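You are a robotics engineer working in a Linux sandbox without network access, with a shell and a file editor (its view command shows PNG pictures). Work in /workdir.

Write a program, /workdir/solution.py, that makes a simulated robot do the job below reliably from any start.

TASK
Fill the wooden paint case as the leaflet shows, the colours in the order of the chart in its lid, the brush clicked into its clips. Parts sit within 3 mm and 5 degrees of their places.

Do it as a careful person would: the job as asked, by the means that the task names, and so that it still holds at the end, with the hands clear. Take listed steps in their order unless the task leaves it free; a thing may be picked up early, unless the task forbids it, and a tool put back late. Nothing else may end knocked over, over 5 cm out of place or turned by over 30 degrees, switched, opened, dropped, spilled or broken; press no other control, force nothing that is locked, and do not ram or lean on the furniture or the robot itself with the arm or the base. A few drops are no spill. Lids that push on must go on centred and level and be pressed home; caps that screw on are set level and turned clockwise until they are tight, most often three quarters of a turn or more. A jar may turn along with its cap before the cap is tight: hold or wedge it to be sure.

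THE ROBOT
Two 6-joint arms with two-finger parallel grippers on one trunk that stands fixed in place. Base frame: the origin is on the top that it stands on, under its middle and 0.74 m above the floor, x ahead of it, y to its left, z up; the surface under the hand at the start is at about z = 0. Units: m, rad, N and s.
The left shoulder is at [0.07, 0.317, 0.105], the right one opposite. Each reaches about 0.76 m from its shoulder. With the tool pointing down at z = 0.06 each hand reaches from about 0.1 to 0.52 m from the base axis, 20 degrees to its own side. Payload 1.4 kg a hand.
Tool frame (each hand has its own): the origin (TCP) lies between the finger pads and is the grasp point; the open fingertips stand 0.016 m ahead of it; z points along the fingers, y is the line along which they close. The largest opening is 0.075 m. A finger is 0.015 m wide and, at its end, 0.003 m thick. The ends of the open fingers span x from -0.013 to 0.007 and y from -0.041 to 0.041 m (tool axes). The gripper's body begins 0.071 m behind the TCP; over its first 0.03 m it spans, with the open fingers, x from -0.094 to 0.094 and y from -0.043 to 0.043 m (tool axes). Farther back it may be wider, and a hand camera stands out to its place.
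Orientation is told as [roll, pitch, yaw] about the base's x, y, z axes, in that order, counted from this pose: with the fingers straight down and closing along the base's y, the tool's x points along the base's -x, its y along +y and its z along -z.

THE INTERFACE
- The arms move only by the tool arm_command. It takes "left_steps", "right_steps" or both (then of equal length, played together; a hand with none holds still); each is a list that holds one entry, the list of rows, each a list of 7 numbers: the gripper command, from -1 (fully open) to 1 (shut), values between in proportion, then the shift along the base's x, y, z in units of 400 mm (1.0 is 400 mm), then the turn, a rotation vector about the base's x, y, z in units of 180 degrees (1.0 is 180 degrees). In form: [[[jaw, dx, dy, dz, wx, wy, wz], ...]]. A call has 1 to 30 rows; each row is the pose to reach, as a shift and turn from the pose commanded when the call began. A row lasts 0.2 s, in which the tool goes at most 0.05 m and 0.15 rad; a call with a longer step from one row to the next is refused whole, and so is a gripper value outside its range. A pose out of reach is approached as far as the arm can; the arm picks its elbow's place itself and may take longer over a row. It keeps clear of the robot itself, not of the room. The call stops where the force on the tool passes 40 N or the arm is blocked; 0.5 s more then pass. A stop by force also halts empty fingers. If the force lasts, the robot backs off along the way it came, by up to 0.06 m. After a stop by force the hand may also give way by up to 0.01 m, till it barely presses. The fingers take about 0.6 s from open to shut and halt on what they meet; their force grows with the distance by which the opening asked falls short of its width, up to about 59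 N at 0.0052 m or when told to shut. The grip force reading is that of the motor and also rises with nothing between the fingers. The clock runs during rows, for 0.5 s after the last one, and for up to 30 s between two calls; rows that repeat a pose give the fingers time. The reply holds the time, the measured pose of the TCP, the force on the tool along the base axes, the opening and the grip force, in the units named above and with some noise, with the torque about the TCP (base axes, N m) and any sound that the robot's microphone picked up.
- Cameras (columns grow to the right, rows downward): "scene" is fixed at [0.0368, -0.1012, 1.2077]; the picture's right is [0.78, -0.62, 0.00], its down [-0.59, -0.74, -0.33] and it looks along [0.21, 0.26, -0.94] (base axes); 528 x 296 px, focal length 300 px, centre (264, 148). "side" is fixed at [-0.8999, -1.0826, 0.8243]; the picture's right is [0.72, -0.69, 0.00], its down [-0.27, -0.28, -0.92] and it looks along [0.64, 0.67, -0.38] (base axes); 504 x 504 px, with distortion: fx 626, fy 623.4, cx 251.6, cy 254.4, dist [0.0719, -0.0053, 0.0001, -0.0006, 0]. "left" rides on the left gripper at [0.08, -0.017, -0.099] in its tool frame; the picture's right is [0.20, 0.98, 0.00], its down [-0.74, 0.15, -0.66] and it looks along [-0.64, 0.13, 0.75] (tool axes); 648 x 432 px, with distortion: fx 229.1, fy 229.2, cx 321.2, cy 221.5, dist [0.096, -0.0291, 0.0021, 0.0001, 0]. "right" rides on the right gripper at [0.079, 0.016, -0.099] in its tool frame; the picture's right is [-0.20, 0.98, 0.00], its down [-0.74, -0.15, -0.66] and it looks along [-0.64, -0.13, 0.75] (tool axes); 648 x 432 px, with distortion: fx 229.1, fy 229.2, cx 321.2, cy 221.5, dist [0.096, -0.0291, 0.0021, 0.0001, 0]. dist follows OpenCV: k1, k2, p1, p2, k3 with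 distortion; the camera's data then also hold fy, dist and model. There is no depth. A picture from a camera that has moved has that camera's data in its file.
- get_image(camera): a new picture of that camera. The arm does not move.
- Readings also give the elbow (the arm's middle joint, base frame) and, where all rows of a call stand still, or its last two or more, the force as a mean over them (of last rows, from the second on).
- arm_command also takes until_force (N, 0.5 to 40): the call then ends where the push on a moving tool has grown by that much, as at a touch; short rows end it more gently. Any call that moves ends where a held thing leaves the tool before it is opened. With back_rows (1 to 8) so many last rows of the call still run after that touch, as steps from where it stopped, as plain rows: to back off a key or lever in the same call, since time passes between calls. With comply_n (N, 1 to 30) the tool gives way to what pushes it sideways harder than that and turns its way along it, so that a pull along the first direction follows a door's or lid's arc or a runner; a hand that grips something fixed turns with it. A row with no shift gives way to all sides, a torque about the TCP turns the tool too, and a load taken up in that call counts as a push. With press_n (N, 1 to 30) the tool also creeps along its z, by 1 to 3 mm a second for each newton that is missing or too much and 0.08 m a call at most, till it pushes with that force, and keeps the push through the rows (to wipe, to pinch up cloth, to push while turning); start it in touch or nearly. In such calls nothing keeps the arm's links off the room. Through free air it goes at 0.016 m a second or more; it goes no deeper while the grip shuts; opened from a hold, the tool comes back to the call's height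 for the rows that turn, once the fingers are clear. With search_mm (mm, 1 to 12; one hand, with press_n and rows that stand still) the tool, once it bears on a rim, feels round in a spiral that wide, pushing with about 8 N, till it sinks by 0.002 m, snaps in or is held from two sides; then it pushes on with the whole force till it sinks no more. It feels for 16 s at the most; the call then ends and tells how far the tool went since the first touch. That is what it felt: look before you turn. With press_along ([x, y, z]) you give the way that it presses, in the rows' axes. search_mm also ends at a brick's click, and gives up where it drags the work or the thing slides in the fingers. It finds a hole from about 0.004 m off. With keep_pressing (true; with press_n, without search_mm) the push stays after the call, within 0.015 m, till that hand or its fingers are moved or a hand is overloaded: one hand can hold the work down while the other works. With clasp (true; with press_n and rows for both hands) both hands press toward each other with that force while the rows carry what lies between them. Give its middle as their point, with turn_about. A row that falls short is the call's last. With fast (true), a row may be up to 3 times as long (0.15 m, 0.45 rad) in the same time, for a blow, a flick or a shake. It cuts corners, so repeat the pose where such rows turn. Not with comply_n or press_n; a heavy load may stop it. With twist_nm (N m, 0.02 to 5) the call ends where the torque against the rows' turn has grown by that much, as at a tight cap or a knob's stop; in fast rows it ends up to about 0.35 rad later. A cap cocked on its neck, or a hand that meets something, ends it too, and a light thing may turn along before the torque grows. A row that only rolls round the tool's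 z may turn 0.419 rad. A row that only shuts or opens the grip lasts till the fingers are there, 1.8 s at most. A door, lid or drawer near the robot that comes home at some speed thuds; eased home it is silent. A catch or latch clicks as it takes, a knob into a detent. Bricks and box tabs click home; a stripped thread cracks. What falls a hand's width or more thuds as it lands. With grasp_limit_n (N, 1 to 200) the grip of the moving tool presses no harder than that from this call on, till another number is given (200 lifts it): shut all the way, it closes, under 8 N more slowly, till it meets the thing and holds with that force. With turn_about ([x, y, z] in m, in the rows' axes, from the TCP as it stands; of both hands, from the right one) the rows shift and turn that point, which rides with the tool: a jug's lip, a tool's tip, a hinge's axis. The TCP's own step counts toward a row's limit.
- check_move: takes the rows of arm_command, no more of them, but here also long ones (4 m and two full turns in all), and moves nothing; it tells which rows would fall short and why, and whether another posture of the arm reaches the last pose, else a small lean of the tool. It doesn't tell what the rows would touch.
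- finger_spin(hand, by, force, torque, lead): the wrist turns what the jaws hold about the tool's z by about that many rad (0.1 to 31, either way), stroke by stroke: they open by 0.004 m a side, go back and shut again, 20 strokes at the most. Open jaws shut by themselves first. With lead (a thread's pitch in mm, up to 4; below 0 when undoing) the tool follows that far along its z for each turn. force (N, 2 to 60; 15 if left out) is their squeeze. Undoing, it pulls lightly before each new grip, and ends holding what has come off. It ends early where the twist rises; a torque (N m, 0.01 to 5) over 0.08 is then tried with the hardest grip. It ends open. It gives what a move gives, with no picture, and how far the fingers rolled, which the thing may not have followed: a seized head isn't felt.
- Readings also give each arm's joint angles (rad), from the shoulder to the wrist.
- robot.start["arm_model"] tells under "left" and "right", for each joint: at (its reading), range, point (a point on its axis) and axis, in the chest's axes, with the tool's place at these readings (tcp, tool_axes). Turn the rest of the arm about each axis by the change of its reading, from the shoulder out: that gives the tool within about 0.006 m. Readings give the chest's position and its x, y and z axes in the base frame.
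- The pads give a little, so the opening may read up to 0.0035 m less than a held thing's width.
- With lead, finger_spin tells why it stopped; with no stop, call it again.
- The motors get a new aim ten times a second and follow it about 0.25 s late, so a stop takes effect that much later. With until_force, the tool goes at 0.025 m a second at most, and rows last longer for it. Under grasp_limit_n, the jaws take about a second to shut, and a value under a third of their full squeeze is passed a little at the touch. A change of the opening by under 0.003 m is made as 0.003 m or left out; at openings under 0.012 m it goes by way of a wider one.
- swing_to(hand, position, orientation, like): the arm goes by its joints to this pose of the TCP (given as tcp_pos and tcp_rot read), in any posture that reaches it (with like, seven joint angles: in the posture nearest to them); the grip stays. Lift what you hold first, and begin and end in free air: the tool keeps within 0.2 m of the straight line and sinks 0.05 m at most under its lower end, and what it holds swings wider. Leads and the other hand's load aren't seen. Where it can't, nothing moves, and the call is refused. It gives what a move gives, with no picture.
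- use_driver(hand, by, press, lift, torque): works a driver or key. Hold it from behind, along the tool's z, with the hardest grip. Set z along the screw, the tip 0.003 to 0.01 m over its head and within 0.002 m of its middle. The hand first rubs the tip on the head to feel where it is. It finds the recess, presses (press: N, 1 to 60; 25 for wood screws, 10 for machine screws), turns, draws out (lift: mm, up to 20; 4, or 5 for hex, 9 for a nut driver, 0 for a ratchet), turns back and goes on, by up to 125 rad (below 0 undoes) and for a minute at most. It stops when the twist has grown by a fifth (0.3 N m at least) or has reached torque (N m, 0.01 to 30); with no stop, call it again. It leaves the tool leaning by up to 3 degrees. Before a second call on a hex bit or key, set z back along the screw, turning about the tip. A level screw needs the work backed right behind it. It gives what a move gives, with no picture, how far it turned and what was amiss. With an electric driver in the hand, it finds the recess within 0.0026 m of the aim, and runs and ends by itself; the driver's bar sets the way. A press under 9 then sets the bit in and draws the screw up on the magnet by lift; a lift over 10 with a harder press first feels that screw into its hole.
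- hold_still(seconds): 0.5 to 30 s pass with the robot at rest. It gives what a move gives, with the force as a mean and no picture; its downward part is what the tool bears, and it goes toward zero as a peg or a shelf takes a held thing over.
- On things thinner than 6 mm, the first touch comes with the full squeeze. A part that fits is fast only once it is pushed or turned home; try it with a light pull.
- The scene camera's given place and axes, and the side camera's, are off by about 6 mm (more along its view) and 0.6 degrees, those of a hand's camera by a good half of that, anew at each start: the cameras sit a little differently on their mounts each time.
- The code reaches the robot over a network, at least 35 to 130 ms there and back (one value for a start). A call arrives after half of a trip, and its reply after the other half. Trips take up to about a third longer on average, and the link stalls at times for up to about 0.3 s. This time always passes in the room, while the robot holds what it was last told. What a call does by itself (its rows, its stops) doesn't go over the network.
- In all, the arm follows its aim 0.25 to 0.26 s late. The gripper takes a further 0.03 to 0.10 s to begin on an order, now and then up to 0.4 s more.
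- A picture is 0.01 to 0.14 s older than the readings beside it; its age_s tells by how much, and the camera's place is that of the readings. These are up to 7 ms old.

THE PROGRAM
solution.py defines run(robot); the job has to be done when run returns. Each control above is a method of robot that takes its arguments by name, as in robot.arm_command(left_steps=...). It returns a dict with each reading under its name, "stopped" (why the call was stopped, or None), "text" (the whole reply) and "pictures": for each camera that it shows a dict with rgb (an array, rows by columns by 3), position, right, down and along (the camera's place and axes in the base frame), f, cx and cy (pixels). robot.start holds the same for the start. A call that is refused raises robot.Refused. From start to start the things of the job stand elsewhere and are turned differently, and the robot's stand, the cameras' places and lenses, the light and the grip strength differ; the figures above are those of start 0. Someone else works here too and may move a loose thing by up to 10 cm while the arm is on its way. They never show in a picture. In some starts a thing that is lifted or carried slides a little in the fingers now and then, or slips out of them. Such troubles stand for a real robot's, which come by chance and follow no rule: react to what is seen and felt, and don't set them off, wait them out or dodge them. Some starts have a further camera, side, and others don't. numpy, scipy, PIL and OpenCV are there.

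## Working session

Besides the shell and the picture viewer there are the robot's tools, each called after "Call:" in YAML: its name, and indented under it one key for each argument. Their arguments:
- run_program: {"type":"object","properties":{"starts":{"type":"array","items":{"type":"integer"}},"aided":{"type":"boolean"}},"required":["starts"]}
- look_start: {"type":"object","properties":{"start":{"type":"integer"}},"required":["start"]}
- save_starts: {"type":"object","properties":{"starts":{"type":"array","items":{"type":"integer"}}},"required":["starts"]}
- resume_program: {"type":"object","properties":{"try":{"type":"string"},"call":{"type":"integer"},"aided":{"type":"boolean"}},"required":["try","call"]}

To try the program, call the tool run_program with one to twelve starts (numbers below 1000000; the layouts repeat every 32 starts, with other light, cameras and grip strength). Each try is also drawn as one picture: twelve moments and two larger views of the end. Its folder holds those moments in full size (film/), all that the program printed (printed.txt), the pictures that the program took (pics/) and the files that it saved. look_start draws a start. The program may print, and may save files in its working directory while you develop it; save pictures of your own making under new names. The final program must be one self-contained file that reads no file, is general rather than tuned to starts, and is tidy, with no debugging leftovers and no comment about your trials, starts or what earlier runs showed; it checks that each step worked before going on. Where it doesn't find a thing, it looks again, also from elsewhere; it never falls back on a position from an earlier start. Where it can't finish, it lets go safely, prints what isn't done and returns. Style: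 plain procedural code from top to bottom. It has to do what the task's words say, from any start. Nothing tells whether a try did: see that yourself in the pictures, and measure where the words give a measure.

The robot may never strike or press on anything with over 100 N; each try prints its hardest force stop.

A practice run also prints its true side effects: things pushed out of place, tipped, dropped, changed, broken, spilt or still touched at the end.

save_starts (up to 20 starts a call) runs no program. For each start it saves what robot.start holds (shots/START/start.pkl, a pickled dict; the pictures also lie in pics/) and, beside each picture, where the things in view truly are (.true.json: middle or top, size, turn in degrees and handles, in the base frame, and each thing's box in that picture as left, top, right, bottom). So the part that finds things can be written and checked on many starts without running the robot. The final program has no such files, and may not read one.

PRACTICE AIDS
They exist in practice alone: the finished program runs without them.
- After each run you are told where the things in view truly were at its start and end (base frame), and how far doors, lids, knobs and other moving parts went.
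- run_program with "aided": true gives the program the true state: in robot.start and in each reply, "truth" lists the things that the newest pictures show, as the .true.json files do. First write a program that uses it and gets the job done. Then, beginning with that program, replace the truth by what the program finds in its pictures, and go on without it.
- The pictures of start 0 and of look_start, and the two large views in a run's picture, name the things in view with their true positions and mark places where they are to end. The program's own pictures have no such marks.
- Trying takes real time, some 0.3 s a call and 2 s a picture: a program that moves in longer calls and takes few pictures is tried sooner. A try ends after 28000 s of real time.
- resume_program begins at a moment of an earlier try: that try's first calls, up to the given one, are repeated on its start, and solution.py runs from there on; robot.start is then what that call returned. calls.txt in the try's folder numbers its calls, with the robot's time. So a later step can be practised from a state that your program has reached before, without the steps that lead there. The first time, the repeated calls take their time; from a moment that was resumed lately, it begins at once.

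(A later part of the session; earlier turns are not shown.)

```bash
cd /workdir; ls; wc -l src/*.py solution.py; echo; cat y6.out | head -60; ps aux | grep python | head
```

```text
R.pkl
a2.py
at104.pkl
at109.pkl
at129.pkl
at131.pkl
at150.pkl
at155.pkl
at171.pkl
at183.pkl
at195.pkl
at205.pkl
at217.pkl
at228.pkl
at239.pkl
at251.pkl
at256.pkl
at276.pkl
at281.pkl
at299.pkl
at305.pkl
at320.pkl
at328.pkl
at340.pkl
at348.pkl
at361.pkl
at372.pkl
at383.pkl
at395.pkl
at407.pkl
at418.pkl
at434.pkl
at458.pkl
at484.pkl
at507.pkl
at533.pkl
at559.pkl
at585.pkl
at610.pkl
at626.pkl
at80.pkl
at85.pkl
base.py
cal1.py
cal2.py
coldata.pkl
coldata2.pkl
d19.py
dbg.py
dig.sh
e1.py
e2.py
e3.py
e4.py
e5.py
e6.py
e7.py
e_.py
ed.py
end.pkl
ends.py
f1.py
f2.py
fake.py
fits.pkl
holds.pkl
joints.pkl
kin.py
lib.py
log.txt
m2.py
m3.py
m4.py
meas.py
mk.sh
mont.py
mv.py
p0.py
p1.py
p2.py
p3.py
p4.py
p5.py
pics
q0.py
q1.py
q2.py
q3.py
q4.py
q5.py
q6.py
q7.py
q8.py
r1.py
r2.py
r3.py
r4.py
r5.py
r6.py
r7.py
runs
s1.py
s10.py
s11.py
s12.py
s13.py
s14.py
s15.py
s2.py
s3.py
s4.py
s5.py
s6.py
s7.py
s8.py
s9.py
selfcol.pkl
shots
solution.py
src
src_019
src_020
src_021
src_022
start0
survey.pkl
t1.py
t10.py
t11.py
t2.py
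t3.py
t4.py
t5.py
t6.py
t7.py
t8.py
t9.py
u0.py
u1.py
u2.py
u3.py
u4.py
u5.py
u6.py
u7.py
u8.py
v
v1.py
v10.py
v11.py
v12.py
v2.py
v3.py
v4.py
v5.py
v6.py
v7.py
v8.py
v9.py
vis0.py
w1.py
w2.py
w3.py
w4.py
w5.py
x1.py
x2.py
x3.py
x4.py
x5.py
x6.py
x7.py
y1.py
y10.py
y11.py
y12.py
y13.py
y2.py
y3.py
y4.py
y5.py
y6.out
y6.py
y7.py
y8.py
y9.py
   179 src/a_geom.py
   127 src/b_shapes.py
   110 src/c_grips.py
   193 src/d_move.py
   106 src/e_view.py
   322 src/f_fit.py
   310 src/g_find.py
   263 src/h_survey.py
   154 src/i_plan.py
   378 src/j_handle.py
   166 src/z_run.py
  2308 solution.py
  4616 total

agent    13851  0.0  0.0   4320  2664 ?        S    12:31   0:00 grep python
```

```bash
cd /workdir; cat src/j_handle.py
```

```text
# ---------------------------------------------------------------- handling the parts

def tool_now(arm):
    return true_tool(arm, arm.q)


def steer(arm, tools, pushes=None, pace=.012):
    """Move through true tool poses, allowing for sag and friction; at each, push with the given force."""
    aims, q, drag = [arm.aim], arm.q, arm.drag
    for tool, push in zip(tools, np.zeros((len(tools), 3)) if pushes is None else pushes):
        goal = readings_for(arm, tool)
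        q, drag = goal, np.clip(drag + 4 * (goal - q), -FRICTION, FRICTION)
        aims.append(np.clip(goal + arm.sag + drag + give(goal, push), LOWER - .01, UPPER + .01))
    return play(arm, [q for a, b in zip(aims, aims[1:]) for q in eased(arm, a, b, pace)] + aims[-1:])


def reach(arm, tool, tolerance=1.2 * MM):
    """Bring the tool to a pose in free air."""
    for _ in range(5):
        steer(arm, [tool])
        note_sag(arm, .6)
        if norm((tool - tool_now(arm))[:3, 3] * [1, 1, .7]) < tolerance:
            break


def relax(arm):
    """Stop pushing."""
    steer(arm, [tool_now(arm)], [[0, 0, -.3]])


def draw_back(arm):
    """Raise the tool: straight up if that is within reach and has room, or else at a slant."""
    size = np.linspace(0, 1.5, 150)
    jolt = RANDOM.normal(size=(len(size), 6)) * size[:, None] * [.012, .012, 0, .04, .1, .03]
    ends = shift(jolt[:, 0], jolt[:, 1], HOVER) @ tool_now(arm) @ motion(jolt * [0, 0, 0, 1, 1, 1])
    start = np.clip(arm.q, LOWER, UPPER)
    steps = start + np.multiply.outer([.2, .4, .7, 1], readings_for(arm, ends) - start)
    room = room_for(arm, floor=0.)(steps.reshape(-1, 6)).reshape(4, -1)
    steer(arm, [ends[(np.minimum(room, .005).sum(0) - .005 * size).argmax()]])


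def set_jaws(arm, opening, **options):
    play(arm, [arm.aim] * 3, opening, **options)


def locate(view, thing, spread=spread_of(2, 1.5, .5, 2)):
    """Bring a thing's pose up to date; tells whether the picture bears it out."""
    fit = thing.pose is not None and measure(view, thing, thing.pose, spread)
    if fit and fit.support > SUPPORT[thing.kind]:
        set_pose(thing, fit.place)
        return True
    return False


# How far a part may be from where it was gripped, in the tool's axes: as it is, and after it has slid.
IN_GRIP = np.diag(np.r_[np.array([1.2, .4, 1.2]) * MM, np.array([.6, 2, .6]) * DEG])
SLID = np.diag(np.r_[np.array([4, .6, 4]) * MM, np.array([1.5, 10, 1.5]) * DEG])


def look_at_load(arm):
    """Take a picture and measure how the part sits in the fingers."""
    thing, view = arm.held, look(arm)
    if arm.width < .003:
        raise Trouble(f'the {thing.name} has slipped out')
    tool = view.pose @ inv(true_mount(arm))
    tight, loose = (measure(view, thing, tool @ thing.gripped, adjoint(inv(thing.gripped)) @ s) for s in (IN_GRIP, SLID))
    if tight and loose.support > SUPPORT[thing.kind] and loose.clarity > tight.clarity + .1:
        thing.in_hand = thing.gripped = true_mount(arm) @ loose.pose
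    elif tight and tight.support > SUPPORT[thing.kind]:
        thing.in_hand = true_mount(arm) @ tight.pose
    thing.pose = tool @ thing.in_hand
    return view


def take_hold(thing, pick):
    """Go to the part, making sure of its place on the way, and shut the fingers on it."""
    arm, width = pick.arm, pick.grip['width']

    def tool(distance):
        return along(pick.way, distance) @ settled(thing.pose) @ pick.hold

    travel(arm, readings_for(arm, tool(HOVER)), width + PICK_GAP)
    planned, view = thing.pose, look(arm)
    learn_from(view)
    if not locate(view, thing, spread_of(3, 2, .5, 4)):
        thing.pose = None if thing.fallen else thing.pose
        lose(world.things['case'] if thing.done else thing)
        identify([view])
        raise Trouble(f'the {thing.name} is not where it was')
    if norm(twist(inv(planned) @ thing.pose) * [1, 1, .7, .05, .05, .05 * (thing.kind != 'dipper')]) > .012:
        raise Trouble(f'the {thing.name} has been moved')
    reach(arm, tool(.016), 2 * MM)
    if not locate(look(arm), thing):
        raise Trouble(f'the {thing.name} is out of sight')
    reach(arm, tool(0))
    if thing.kind == 'brush' and apply(pick.grip['pose'], TIP)[:, 2].min() > -.004:
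        steer(arm, [tool(0)], [[0, 0, -1.5]])  # it lies flat, so the fingertips go right down
    set_jaws(arm, 0, grasp_limit_n=SQUEEZE[thing.kind])
    if not .5 * width - .001 < arm.width < width + .004:
        raise Trouble(f'the {thing.name} is not between the fingers')


def pick_up(thing, pick):
    arm = pick.arm
    thing.holds_tried, thing.ways_tried = thing.holds_tried + [pick.grip['pose']], []
    take_hold(thing, pick)
    error = twist(inv(tool_now(arm)) @ settled(thing.pose) @ pick.hold)
    thing.in_hand = thing.gripped = motion(error * [1, 0, 1, 0, 1, 0]) @ inv(pick.hold)
    arm.held, thing.held, thing.body = thing, True, None
    steer(arm, [along(pick.way, HOVER) @ tool_now(arm)], pace=.02)
    look_at_load(arm)


def held_costs(arm, paths):
    grip = np.array([(inv(arm.held.in_hand), arm.width + .001, 0)], GRIP)
    return put_costs(arm, paths, grip, obstacles(arm, [arm.held.name]), SLACK)[:, 0]


def let_go(arm, thing):
    """Open as far as there is room, and draw back."""
    relax(arm)
    widths = arm.width + np.array([.0045, .007, .01, .014])
    room = clearance(arm, np.tile(np.clip(arm.q, LOWER, UPPER), (len(widths), 1)), widths, obstacles(arm, [thing.name]))
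    set_jaws(arm, widths[max(0, (room > min(.0015, room[0] - 1e-4)).sum() - 1) * (room[0] > .0005)])
    arm.held, thing.held = None, False
    draw_back(arm)


def set_down(arm, spots):
    """Stand the part on the table, where it can be gripped anew; or, if this grip can't, tip it toward upright."""
    thing, (paths, onward) = arm.held, spots
    rests, extra = shift(0, 0, np.array([0, 5 * MM])), [0, 8]
    if thing.kind in SMALL:
        turned, left = tipped(thing.kind, thing.in_hand)
        rests, extra = np.vstack([rests, grounded(thing.kind, turned)]), np.r_[extra, left + 6]
    paths = paths[:, None, None] @ TURNS[thing.kind][:, None, None] @ rests[:, None]
    cost = np.broadcast_to(onward[:, None, None] / (1 + 3 * thing.fallen) + extra, paths.shape[:3]).ravel()
    paths = paths.reshape(-1, len(LIFTS), 4, 4)
    cost = cost + held_costs(arm, paths) + RANDOM.uniform(0, .5 * len(thing.holds_tried), len(cost))
    if not np.isfinite(cost).any():
        raise Trouble(f'there is nowhere to set the {thing.name} down')
    path = paths[cost.argmin()]
    travel(arm, readings_for(arm, path[-1] @ inv(thing.in_hand)))
    learn_from(look_at_load(arm))
    reach(arm, path[1] @ inv(thing.in_hand), 2 * MM)
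    steer(arm, [path[0] @ inv(thing.in_hand)] * 2, [[0, 0, 0], [0, 0, -1]], .005)
    thing.pose = level(tool_now(arm) @ thing.in_hand, .004 * (thing.kind == 'brush'))
    thing.fallen = thing.kind in SMALL and tilt_of(path[0]) > 10 * DEG
    let_go(arm, thing)
    view = look(arm)
    if thing.fallen or not locate(view, thing, spread_of(3, 2, .5, 5)):
        lose(thing)
        identify([view])


def off_seat(thing, pose):
    """How far a part at this pose is from its place: sideways, upward and in tilt."""
    place = SEATS[thing.name]
    T = inv(world.things[place.parent].pose @ place.home) @ pose
    return norm(T[:2, 3]), T[2, 3], np.arcsin(min(1, norm(T[2, :1 if thing.kind == 'brush' else 2])))


def slide_in(arm, tools, lead):
    """Dip the leading end in, slide up to the wall and level out, with a light push and a little shaking.

    If the part comes to rest on the rim, it is tried again a little to either side.
    """
    def push(path, steps):
        steer(arm, [path[step[0]] for step in steps], apply(spin(2, lead), np.array(steps)[:, 1:] * [1, 1, -1]), .006)

    across, highest = spin(2, lead)[:3, 1], -np.inf
    across *= np.sign(across @ tools[HOME, :3, 0]) * (1 if arm.held.kind == 'pan' else .6)
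    for offset in np.array([.2, 1.5, -1.1, 2.7, -2.3, 0, 3.9, -3.5]) * MM:
        path = along(across, offset) @ tools
        push(path, [(READY, 0, 0, 0), (READY, 0, 0, 0), (DIPPED, 0, 0, 0), (DIPPED, 0, 0, 1), (DIPPED, 0, 1.1, 1.3),
                    (DIPPED, 0, -1.1, 1.3), (DIPPED, 0, 0, 1.3)])
        height = tool_now(arm)[2, 3] - path[DIPPED, 2, 3]
        highest = max(highest, height)
        if height < max(2.1 * MM, highest - 3 * MM):
            push(path, [(AGAINST, .8, .6, 1.5), (AGAINST, 1.2, -.6, 1.5), (AGAINST, 1.2, 0, 2), (HOME, .5, 0, 2), (HOME, 0, .8, 2.5),
                        (HOME, -.8, 0, 2.5), (HOME, 0, -.8, 2.5), (HOME, .4, 0, 2.5), (HOME, 0, 0, 1.2)])
            return


def click_in(arm, tools):
    """Lay the brush into the clips and press it, harder and harder, until it is heard to snap in."""
    axis, across = (tools[HOME] @ arm.held.in_hand)[:3, :2].T
    world.heard = ''
    for offset in (0, 1.6 * MM, -1.6 * MM):
        home = along(axis, offset) @ tools[HOME]
        steer(arm, [shift(0, 0, 3 * MM) @ home] + [home] * 4,
              np.outer([0, 0, .8, -.8, 0], across) - np.outer([0, 1.5, 2, 2, 2], [0, 0, 1]), .006)
        for force in (12, 19, 26, 32):
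            if 'snap' not in world.heard:
                steer(arm, [home], [[0, 0, -force]], .008)
        steer(arm, [home], [[0, 0, -1]])
        if 'snap' in world.heard:
            return True
    return False


def find_parent(view, parent):
    """Make sure of the place of what a part goes into; if it is not there, the case has to be looked for."""
    if not locate(view, parent) and not locate(view, parent, spread_of(6, 5, 1, 3)):
        lose(world.things['case'])
        identify([view])
        raise Trouble(f'the {parent.name} is not where it was')


def put_in(arm):
    """Put the part into its seat, and let go only when it is seen to be in; False if this grip doesn't get it there."""
    thing = arm.held
    place = SEATS[thing.name]
    parent = world.things[place.parent]
    while len(thing.ways_tried) < 3:
        cost = held_costs(arm, seat_paths(thing)) + sum(2 * (place.leads == lead) for lead in thing.ways_tried)
        if not np.isfinite(cost).any():
            return False
        k = cost.argmin()
        thing.ways_tried.append(place.leads[k])
        travel(arm, readings_for(arm, seat_paths(thing)[k, ABOVE] @ inv(thing.in_hand)))
        view = look_at_load(arm)
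        learn_from(view)
        find_parent(view, parent)
        if np.isinf(held_costs(arm, seat_paths(thing)[k, None])[0]):
            continue
        for _ in range(4):
            reach(arm, seat_paths(thing)[k, READY] @ inv(thing.in_hand), .9 * MM)
            locate(look_at_load(arm), parent, spread_of(1, 1, .3, .5))
            if norm((seat_paths(thing)[k, READY] - thing.pose)[:2, 3]) < 1.2 * MM:
                break
        tools = seat_paths(thing)[k] @ inv(thing.in_hand)
        if thing.kind == 'brush':
            seated = click_in(arm, tools)
        else:
            slide_in(arm, tools, heading(parent.pose) + place.leads[k])
            locate(look_at_load(arm), parent, spread_of(1.5, 1.5, .4, .6))
            sideways, upward, _ = off_seat(thing, thing.pose)
            seated = sideways < 7 * MM and upward < 4.3 * MM
        if seated:
            let_go(arm, thing)
            thing.pose, thing.done, thing.fallen = parent.pose @ place.home, True, False
            check_seat([look(arm)], thing)
            return True
        relax(arm)
        draw_back(arm)
    return False


def fit_at_seat(view, thing):
    """Fit a part in its seat, or near it if that is clearly better; None if the picture doesn't show the seat."""
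    place = SEATS[thing.name]
    parent = world.things[place.parent]
    if not locate(view, parent):
        return None
    home, upright = parent.pose @ place.home, Bag(name=thing.name, kind=thing.kind, fallen=False, held=False)
    tight, loose = (measure(view, upright, home, s) for s in (spread_of(.7, .7, 1, 1), spread_of(3, 3, 7, 5)))
    if not tight or tight.share < .4:
        return None
    fit = loose if loose.clarity > max(.7, tight.clarity + .16) else tight
    fit.offset = inv(home) @ fit.place
    return fit


def check_seat(views, thing):
    """Judge by the middling one of these pictures whether a part sits in its place; False if they leave that open."""
    if thing.kind == 'brush':
        return True
    fits = sorted(filter(None, [fit_at_seat(view, thing) for view in views]), key=lambda fit: fit.support)
    if not fits:
        return False
    place, fit = SEATS[thing.name], fits[(len(fits) - 1) // 2]
    if fit.support > (.85 if thing.kind == 'eraser' else .68):
        home = world.things[place.parent].pose @ place.home
        sideways, upward, tilt = off_seat(thing, home @ fit.offset)
        thing.done = sideways < 2.5 * MM and upward < 2 * MM and tilt < 5 * DEG
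        thing.pose, thing.fallen = home if thing.done else home @ fit.offset, False
    elif len(fits) > 2 or fit.support < .7 * SUPPORT[thing.kind]:
        lose(thing)
    else:
        return False
    return True


def drag(thing, pick):
    """Hook the fingertips over a pan and draw it over the table; it has to be found again afterward."""
    arm = pick.arm
    travel(arm, readings_for(arm, along(pick.way, HOVER) @ thing.pose @ pick.hold), 0)
    locate(look(arm), thing, spread_of(4, 2, .5, 4))
    start = settled(thing.pose) @ pick.hold
    reach(arm, shift(0, 0, 7 * MM) @ start, 2 * MM)
    steer(arm, [start], [[0, 0, -2]], .006)
    steer(arm, along(pick.pull, np.linspace(.2, 1, 5)[:, None]) @ start, [[0, 0, -2]] * 5, .005)
    thing.pose = along(pick.pull, .5) @ thing.pose
    lose(thing)
    relax(arm)
    draw_back(arm)


def put_aside(thing):
    pick = thing.kind in GRIPS and plan_pick(thing, direct=False)
    if not pick:
        raise Trouble(f'the {thing.name} cannot be gripped')
    pick_up(thing, pick)
    set_down(pick.arm, pick.spots)


def in_the_way(goal):
    """The things that the case would run into on its way to this pose."""
    case = world.things['case']
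    blocks = [b for share in (.3, .6, 1) for b in placed('case', along((goal - case.pose)[:3, 3], share) @ case.pose)]

    def gap(thing, blocks):
        return distances(as_balls(apply(thing.pose, surface_points(thing.kind))), blocks)

    return [thing for thing in world.things.values() if thing.pose is not None and thing is not case and not thing.done
            and gap(thing, blocks) < min(.006, gap(thing, placed('case', case.pose)) - .001)]


def hardship(thing):
    """How hard it is to get at the part and at its seat. A part that is not found is taken to be under the lid."""
    case = world.things['case']
    if thing.pose is None:
        return 60 + 500 * world.case_shift @ case.pose[:3, 1]
    pick = best_pick(thing, fallen_grips(thing) if thing.fallen else GRIPS[thing.kind], lambda arm, useful: 0)
    rough = not pick and thing.kind in SMALL and not thing.fallen and best_pick(thing, rough_grips(thing.kind), lambda arm, useful: 5)
    seat_cost = min((seat_costs(arm, thing) + GRIPS[thing.kind]['cost']).min() for arm in world.arms)
    pick = pick or rough or plan_drag(thing)
    return (pick.cost if pick else 60) + min(seat_cost, 60)


def case_astray():
    return norm(world.case_shift) > CASE_PLAY + .005


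def better_case_pose(thing):
    """Where the case should stand to make this part easier; None if moving it would not help."""
    case = world.things['case']
    now, best, least = case.pose, None, hardship(thing) - 3 + 25 * case_astray()
    for distance, way in grid([CASE_PLAY, 2 * CASE_PLAY], heading(now) + np.arange(0, 360, 30) * DEG):
        goal = shift(*distance * np.array([np.cos(way), np.sin(way), 0]) - world.case_shift) @ now
        blocking = in_the_way(goal)
        corners = apply(goal, surface_points('case'))
        on_table = (corners[:, :2] @ WALL_NORMALS < world.table_reach).all()
        free = distances(as_balls(corners), BLOCKS['stand']) > .01 and all(t.kind in GRIPS and t is not thing for t in blocking)
        if on_table and free and norm((goal - now)[:3, 3]) > .01:
            set_pose(case, goal)
            cost = hardship(thing) + len(blocking) + 25 * (distance > CASE_PLAY)
            set_pose(case, now)
            if cost < least:
                best, least = goal, cost
    return best


def slide_case(goal):
    """Clear the way, and slide the case over the table by a clip of the insert."""
    case, insert = world.things['case'], world.things['insert']
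    for thing in in_the_way(goal):
        put_aside(thing)
    pick = best_pick(insert, GRIPS['insert'], lambda arm, useful: 0)
    if not pick or in_the_way(goal):
        raise Trouble('the case cannot be moved')
    arm, push = pick.arm, np.array([0, 0, -1.])
    take_hold(insert, pick)
    start, way, case.body = tool_now(arm), (goal - case.pose)[:3, 3] * [1, 1, 0], None
    for share in np.minimum(1, np.arange(1, 36) * .006 / norm(way)):
        steer(arm, [along(way, share) @ start], [push], .006)
        miss = share * way - (tool_now(arm) - start)[:3, 3]
        push[:2] = np.clip(push[:2] + 120 * miss[:2], -12, 12)
        if share == 1 and norm(miss[:2]) < .003:
            break
    before = case.pose
    set_pose(case, level(tool_now(arm) @ inv(start) @ case.pose))
    world.case_shift = world.case_shift + (case.pose - before)[:3, 3] * [1, 1, 0]
    let_go(arm, insert)
    find_parent(look(arm), insert)
```

```bash
cd /workdir; cat src/z_run.py
```

```text
def lay_out():
    """The things of the job, in the leaflet's order."""
    names = ['case', 'leaflet', 'rest', 'insert', *CHART, 'first dipper', 'second dipper', 'eraser', 'brush']
    world.things = {name: Bag(name=name, kind='pan' if name in CHART else name.split()[-1], pose=None,
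                              last=None, body=None, held=False, fallen=False, done=False, unseen=1, holds_tried=[], slides=0)
                    for name in names}
    world.views, world.sightings, world.surveyed, world.case_shift = [], [], False, np.zeros(3)


def first_glance(robot):
    """The table reaches at least as far as the hands start out, and as far as the scene camera shows it."""
    hands = np.array([robot.start[name + '_tcp_pos'][:2] for name in ('left', 'right')])
    world.table_reach = (hands @ WALL_NORMALS).max(0) + .1
    world.scene = as_view(robot.start['pictures']['scene'])
    extend_table(world.scene)


def find_fallen(thing, views, lying, enough):
    pose, score = search_fallen(thing, views, lying)
    if score > enough + .18 * (thing.kind == 'pan'):
        if thing.kind == 'eraser' and pose[2, 2] < -.5:
            pose = pose @ shift(0, 0, 26 * MM) @ DOWN
        thing.pose, thing.fallen = pose, tilt_of(pose) > 30 * DEG


def seek(thing):
    """Look for a thing that is lost: round its last place first, then behind the lid and all over the table."""
    case = world.things['case']
    views, weights = [], .03 * within_reach(world.arms)
    if thing.last is not None:
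        weights = weights + around(thing.last)
    if case.pose is not None and not thing.fallen:
        weights = weights + .15 * sum(around(case.pose @ shift(x, .14, 0), .08) for x in (-.1, 0, .1))
    for count in range(1, 8):
        look_further(world.arms, views, weights * thing.unseen)
        identify(views)
        if thing.pose is None and views and thing.name in SEATS and thing.last is not None:
            if count > 2 and world.things[SEATS[thing.name].parent].pose is not None and off_seat(thing, thing.last)[0] < .03:
                check_seat(views, thing)
            for lying, counts, enough in ((lying_on_table, (3, 5), .41), (lying_in_case, (5,), .3)):
                if thing.pose is None and thing.kind in SMALL and (count == 7 or thing.fallen and count in counts):
                    find_fallen(thing, views, lying, enough)
        if thing.pose is not None:
            return
    thing.fallen, thing.unseen = False, np.sqrt(thing.unseen) * unseen(views)


def recover():
    """After a trouble: find out what the hands still hold, put that down safely, and get the fingers clear."""
    for arm in world.arms:
        thing = arm.held
        if thing and arm.width < .003:
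            thing.pose, thing.held, arm.held = tool_now(arm) @ thing.in_hand, False, None
            thing.fallen, thing.holds_tried = thing.kind in SMALL, []
            lose(thing)
    for arm in world.arms:
        if arm.parked:
            continue
        if not arm.held:
            set_jaws(arm, max(arm.opening, arm.width + .006))
        if tool_now(arm)[2, 3] < .06:
            draw_back(arm)


def attempt(step, *arguments):
    """Do a step; if it goes wrong, say so and get ready to go on."""
    for action in (lambda: step(*arguments), recover, recover):
        try:
            action()
            return
        except (Trouble, world.robot.Refused) as trouble:
            print(trouble)


def find_case():
    case = world.things['case']
    if case.pose is None:
        seek(case)
    if case.pose is None:
        raise Trouble('the case cannot be found')
    return case


def carry_on(thing):
    """Bring a part one stage nearer to its seat."""
    find_case()
    for arm in world.arms:
        if arm.held and not (arm.held is thing and put_in(arm)):
            set_down(arm, free_spots(arm.held))
    if thing.pose is None:
        seek(thing)
    if thing.done:
        return
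    pick = None if thing.pose is None else plan_pick(thing)
    awkward = not pick or pick.cost > 16 and not thing.fallen and not thing.slides
    if (awkward or case_astray() and thing.slides < 3) and world.things['insert'].done:
        goal = better_case_pose(thing)
        if goal is not None:
            thing.slides += 1
            slide_case(goal)
            return
    pull = not pick and thing.pose is not None and plan_drag(thing)
    if pull:
        drag(thing, pull)
        return
    if not pick:
        trouble = Trouble(f"the {thing.name} cannot be {'found' if thing.pose is None else 'gripped'}")
        if thing.pose is not None:
            lose(thing)
        raise trouble
    pick_up(thing, pick)
    if pick.spots or not put_in(pick.arm):
        set_down(pick.arm, pick.spots or free_spots(thing))


def inspect():
    """Look at the case from above and check every part that has been put in."""
    views = []
    for _ in range(3):
        look_further(world.arms, views, around(world.things['case'].pose))
    for thing in contents()[1:]:
        quality = sight_quality(np.array([view.pose for view in views]), thing.pose[None, :3, 3] + [0, 0, .016], tall_blocks())
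        if not check_seat([views[quality.argmax()]], thing):
            closer = []
            for _ in range(3):
                look_further(world.arms, closer, around(thing.pose, .05))
            check_seat(closer, thing)


def return_case():
    """Slide the case back to within its play of where it stood."""
    case = find_case()
    slide_case(along(world.case_shift, CASE_PLAY / norm(world.case_shift) * .8 - 1) @ case.pose)


def stand_clear(arm):
    if arm.held:
        set_down(arm, free_spots(arm.held))
    park(arm)


def run(robot):
    lay_out()
    first_glance(robot)
    set_up_arms(robot)
    attempt(wake_up)
    attempt(survey)
    world.surveyed = True
    for _ in range(3):
        for name in SEATS:
            thing = world.things[name]
            for _ in range(8):
                if not thing.done and (name == 'insert' or world.things['insert'].done):
                    attempt(carry_on, thing)
        if case_astray() and not any(arm.held for arm in world.arms):
            attempt(return_case)
        if contents() and world.things['case'].pose is not None and not any(arm.held for arm in world.arms):
            attempt(inspect)
        if len(contents()) == len(SEATS):
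            break
    for arm in world.arms:
        attempt(stand_clear, arm)
    left = [name for name in SEATS if not world.things[name].done]
    print('not done: ' + ', '.join(left) if left else 'The case is filled.')
```

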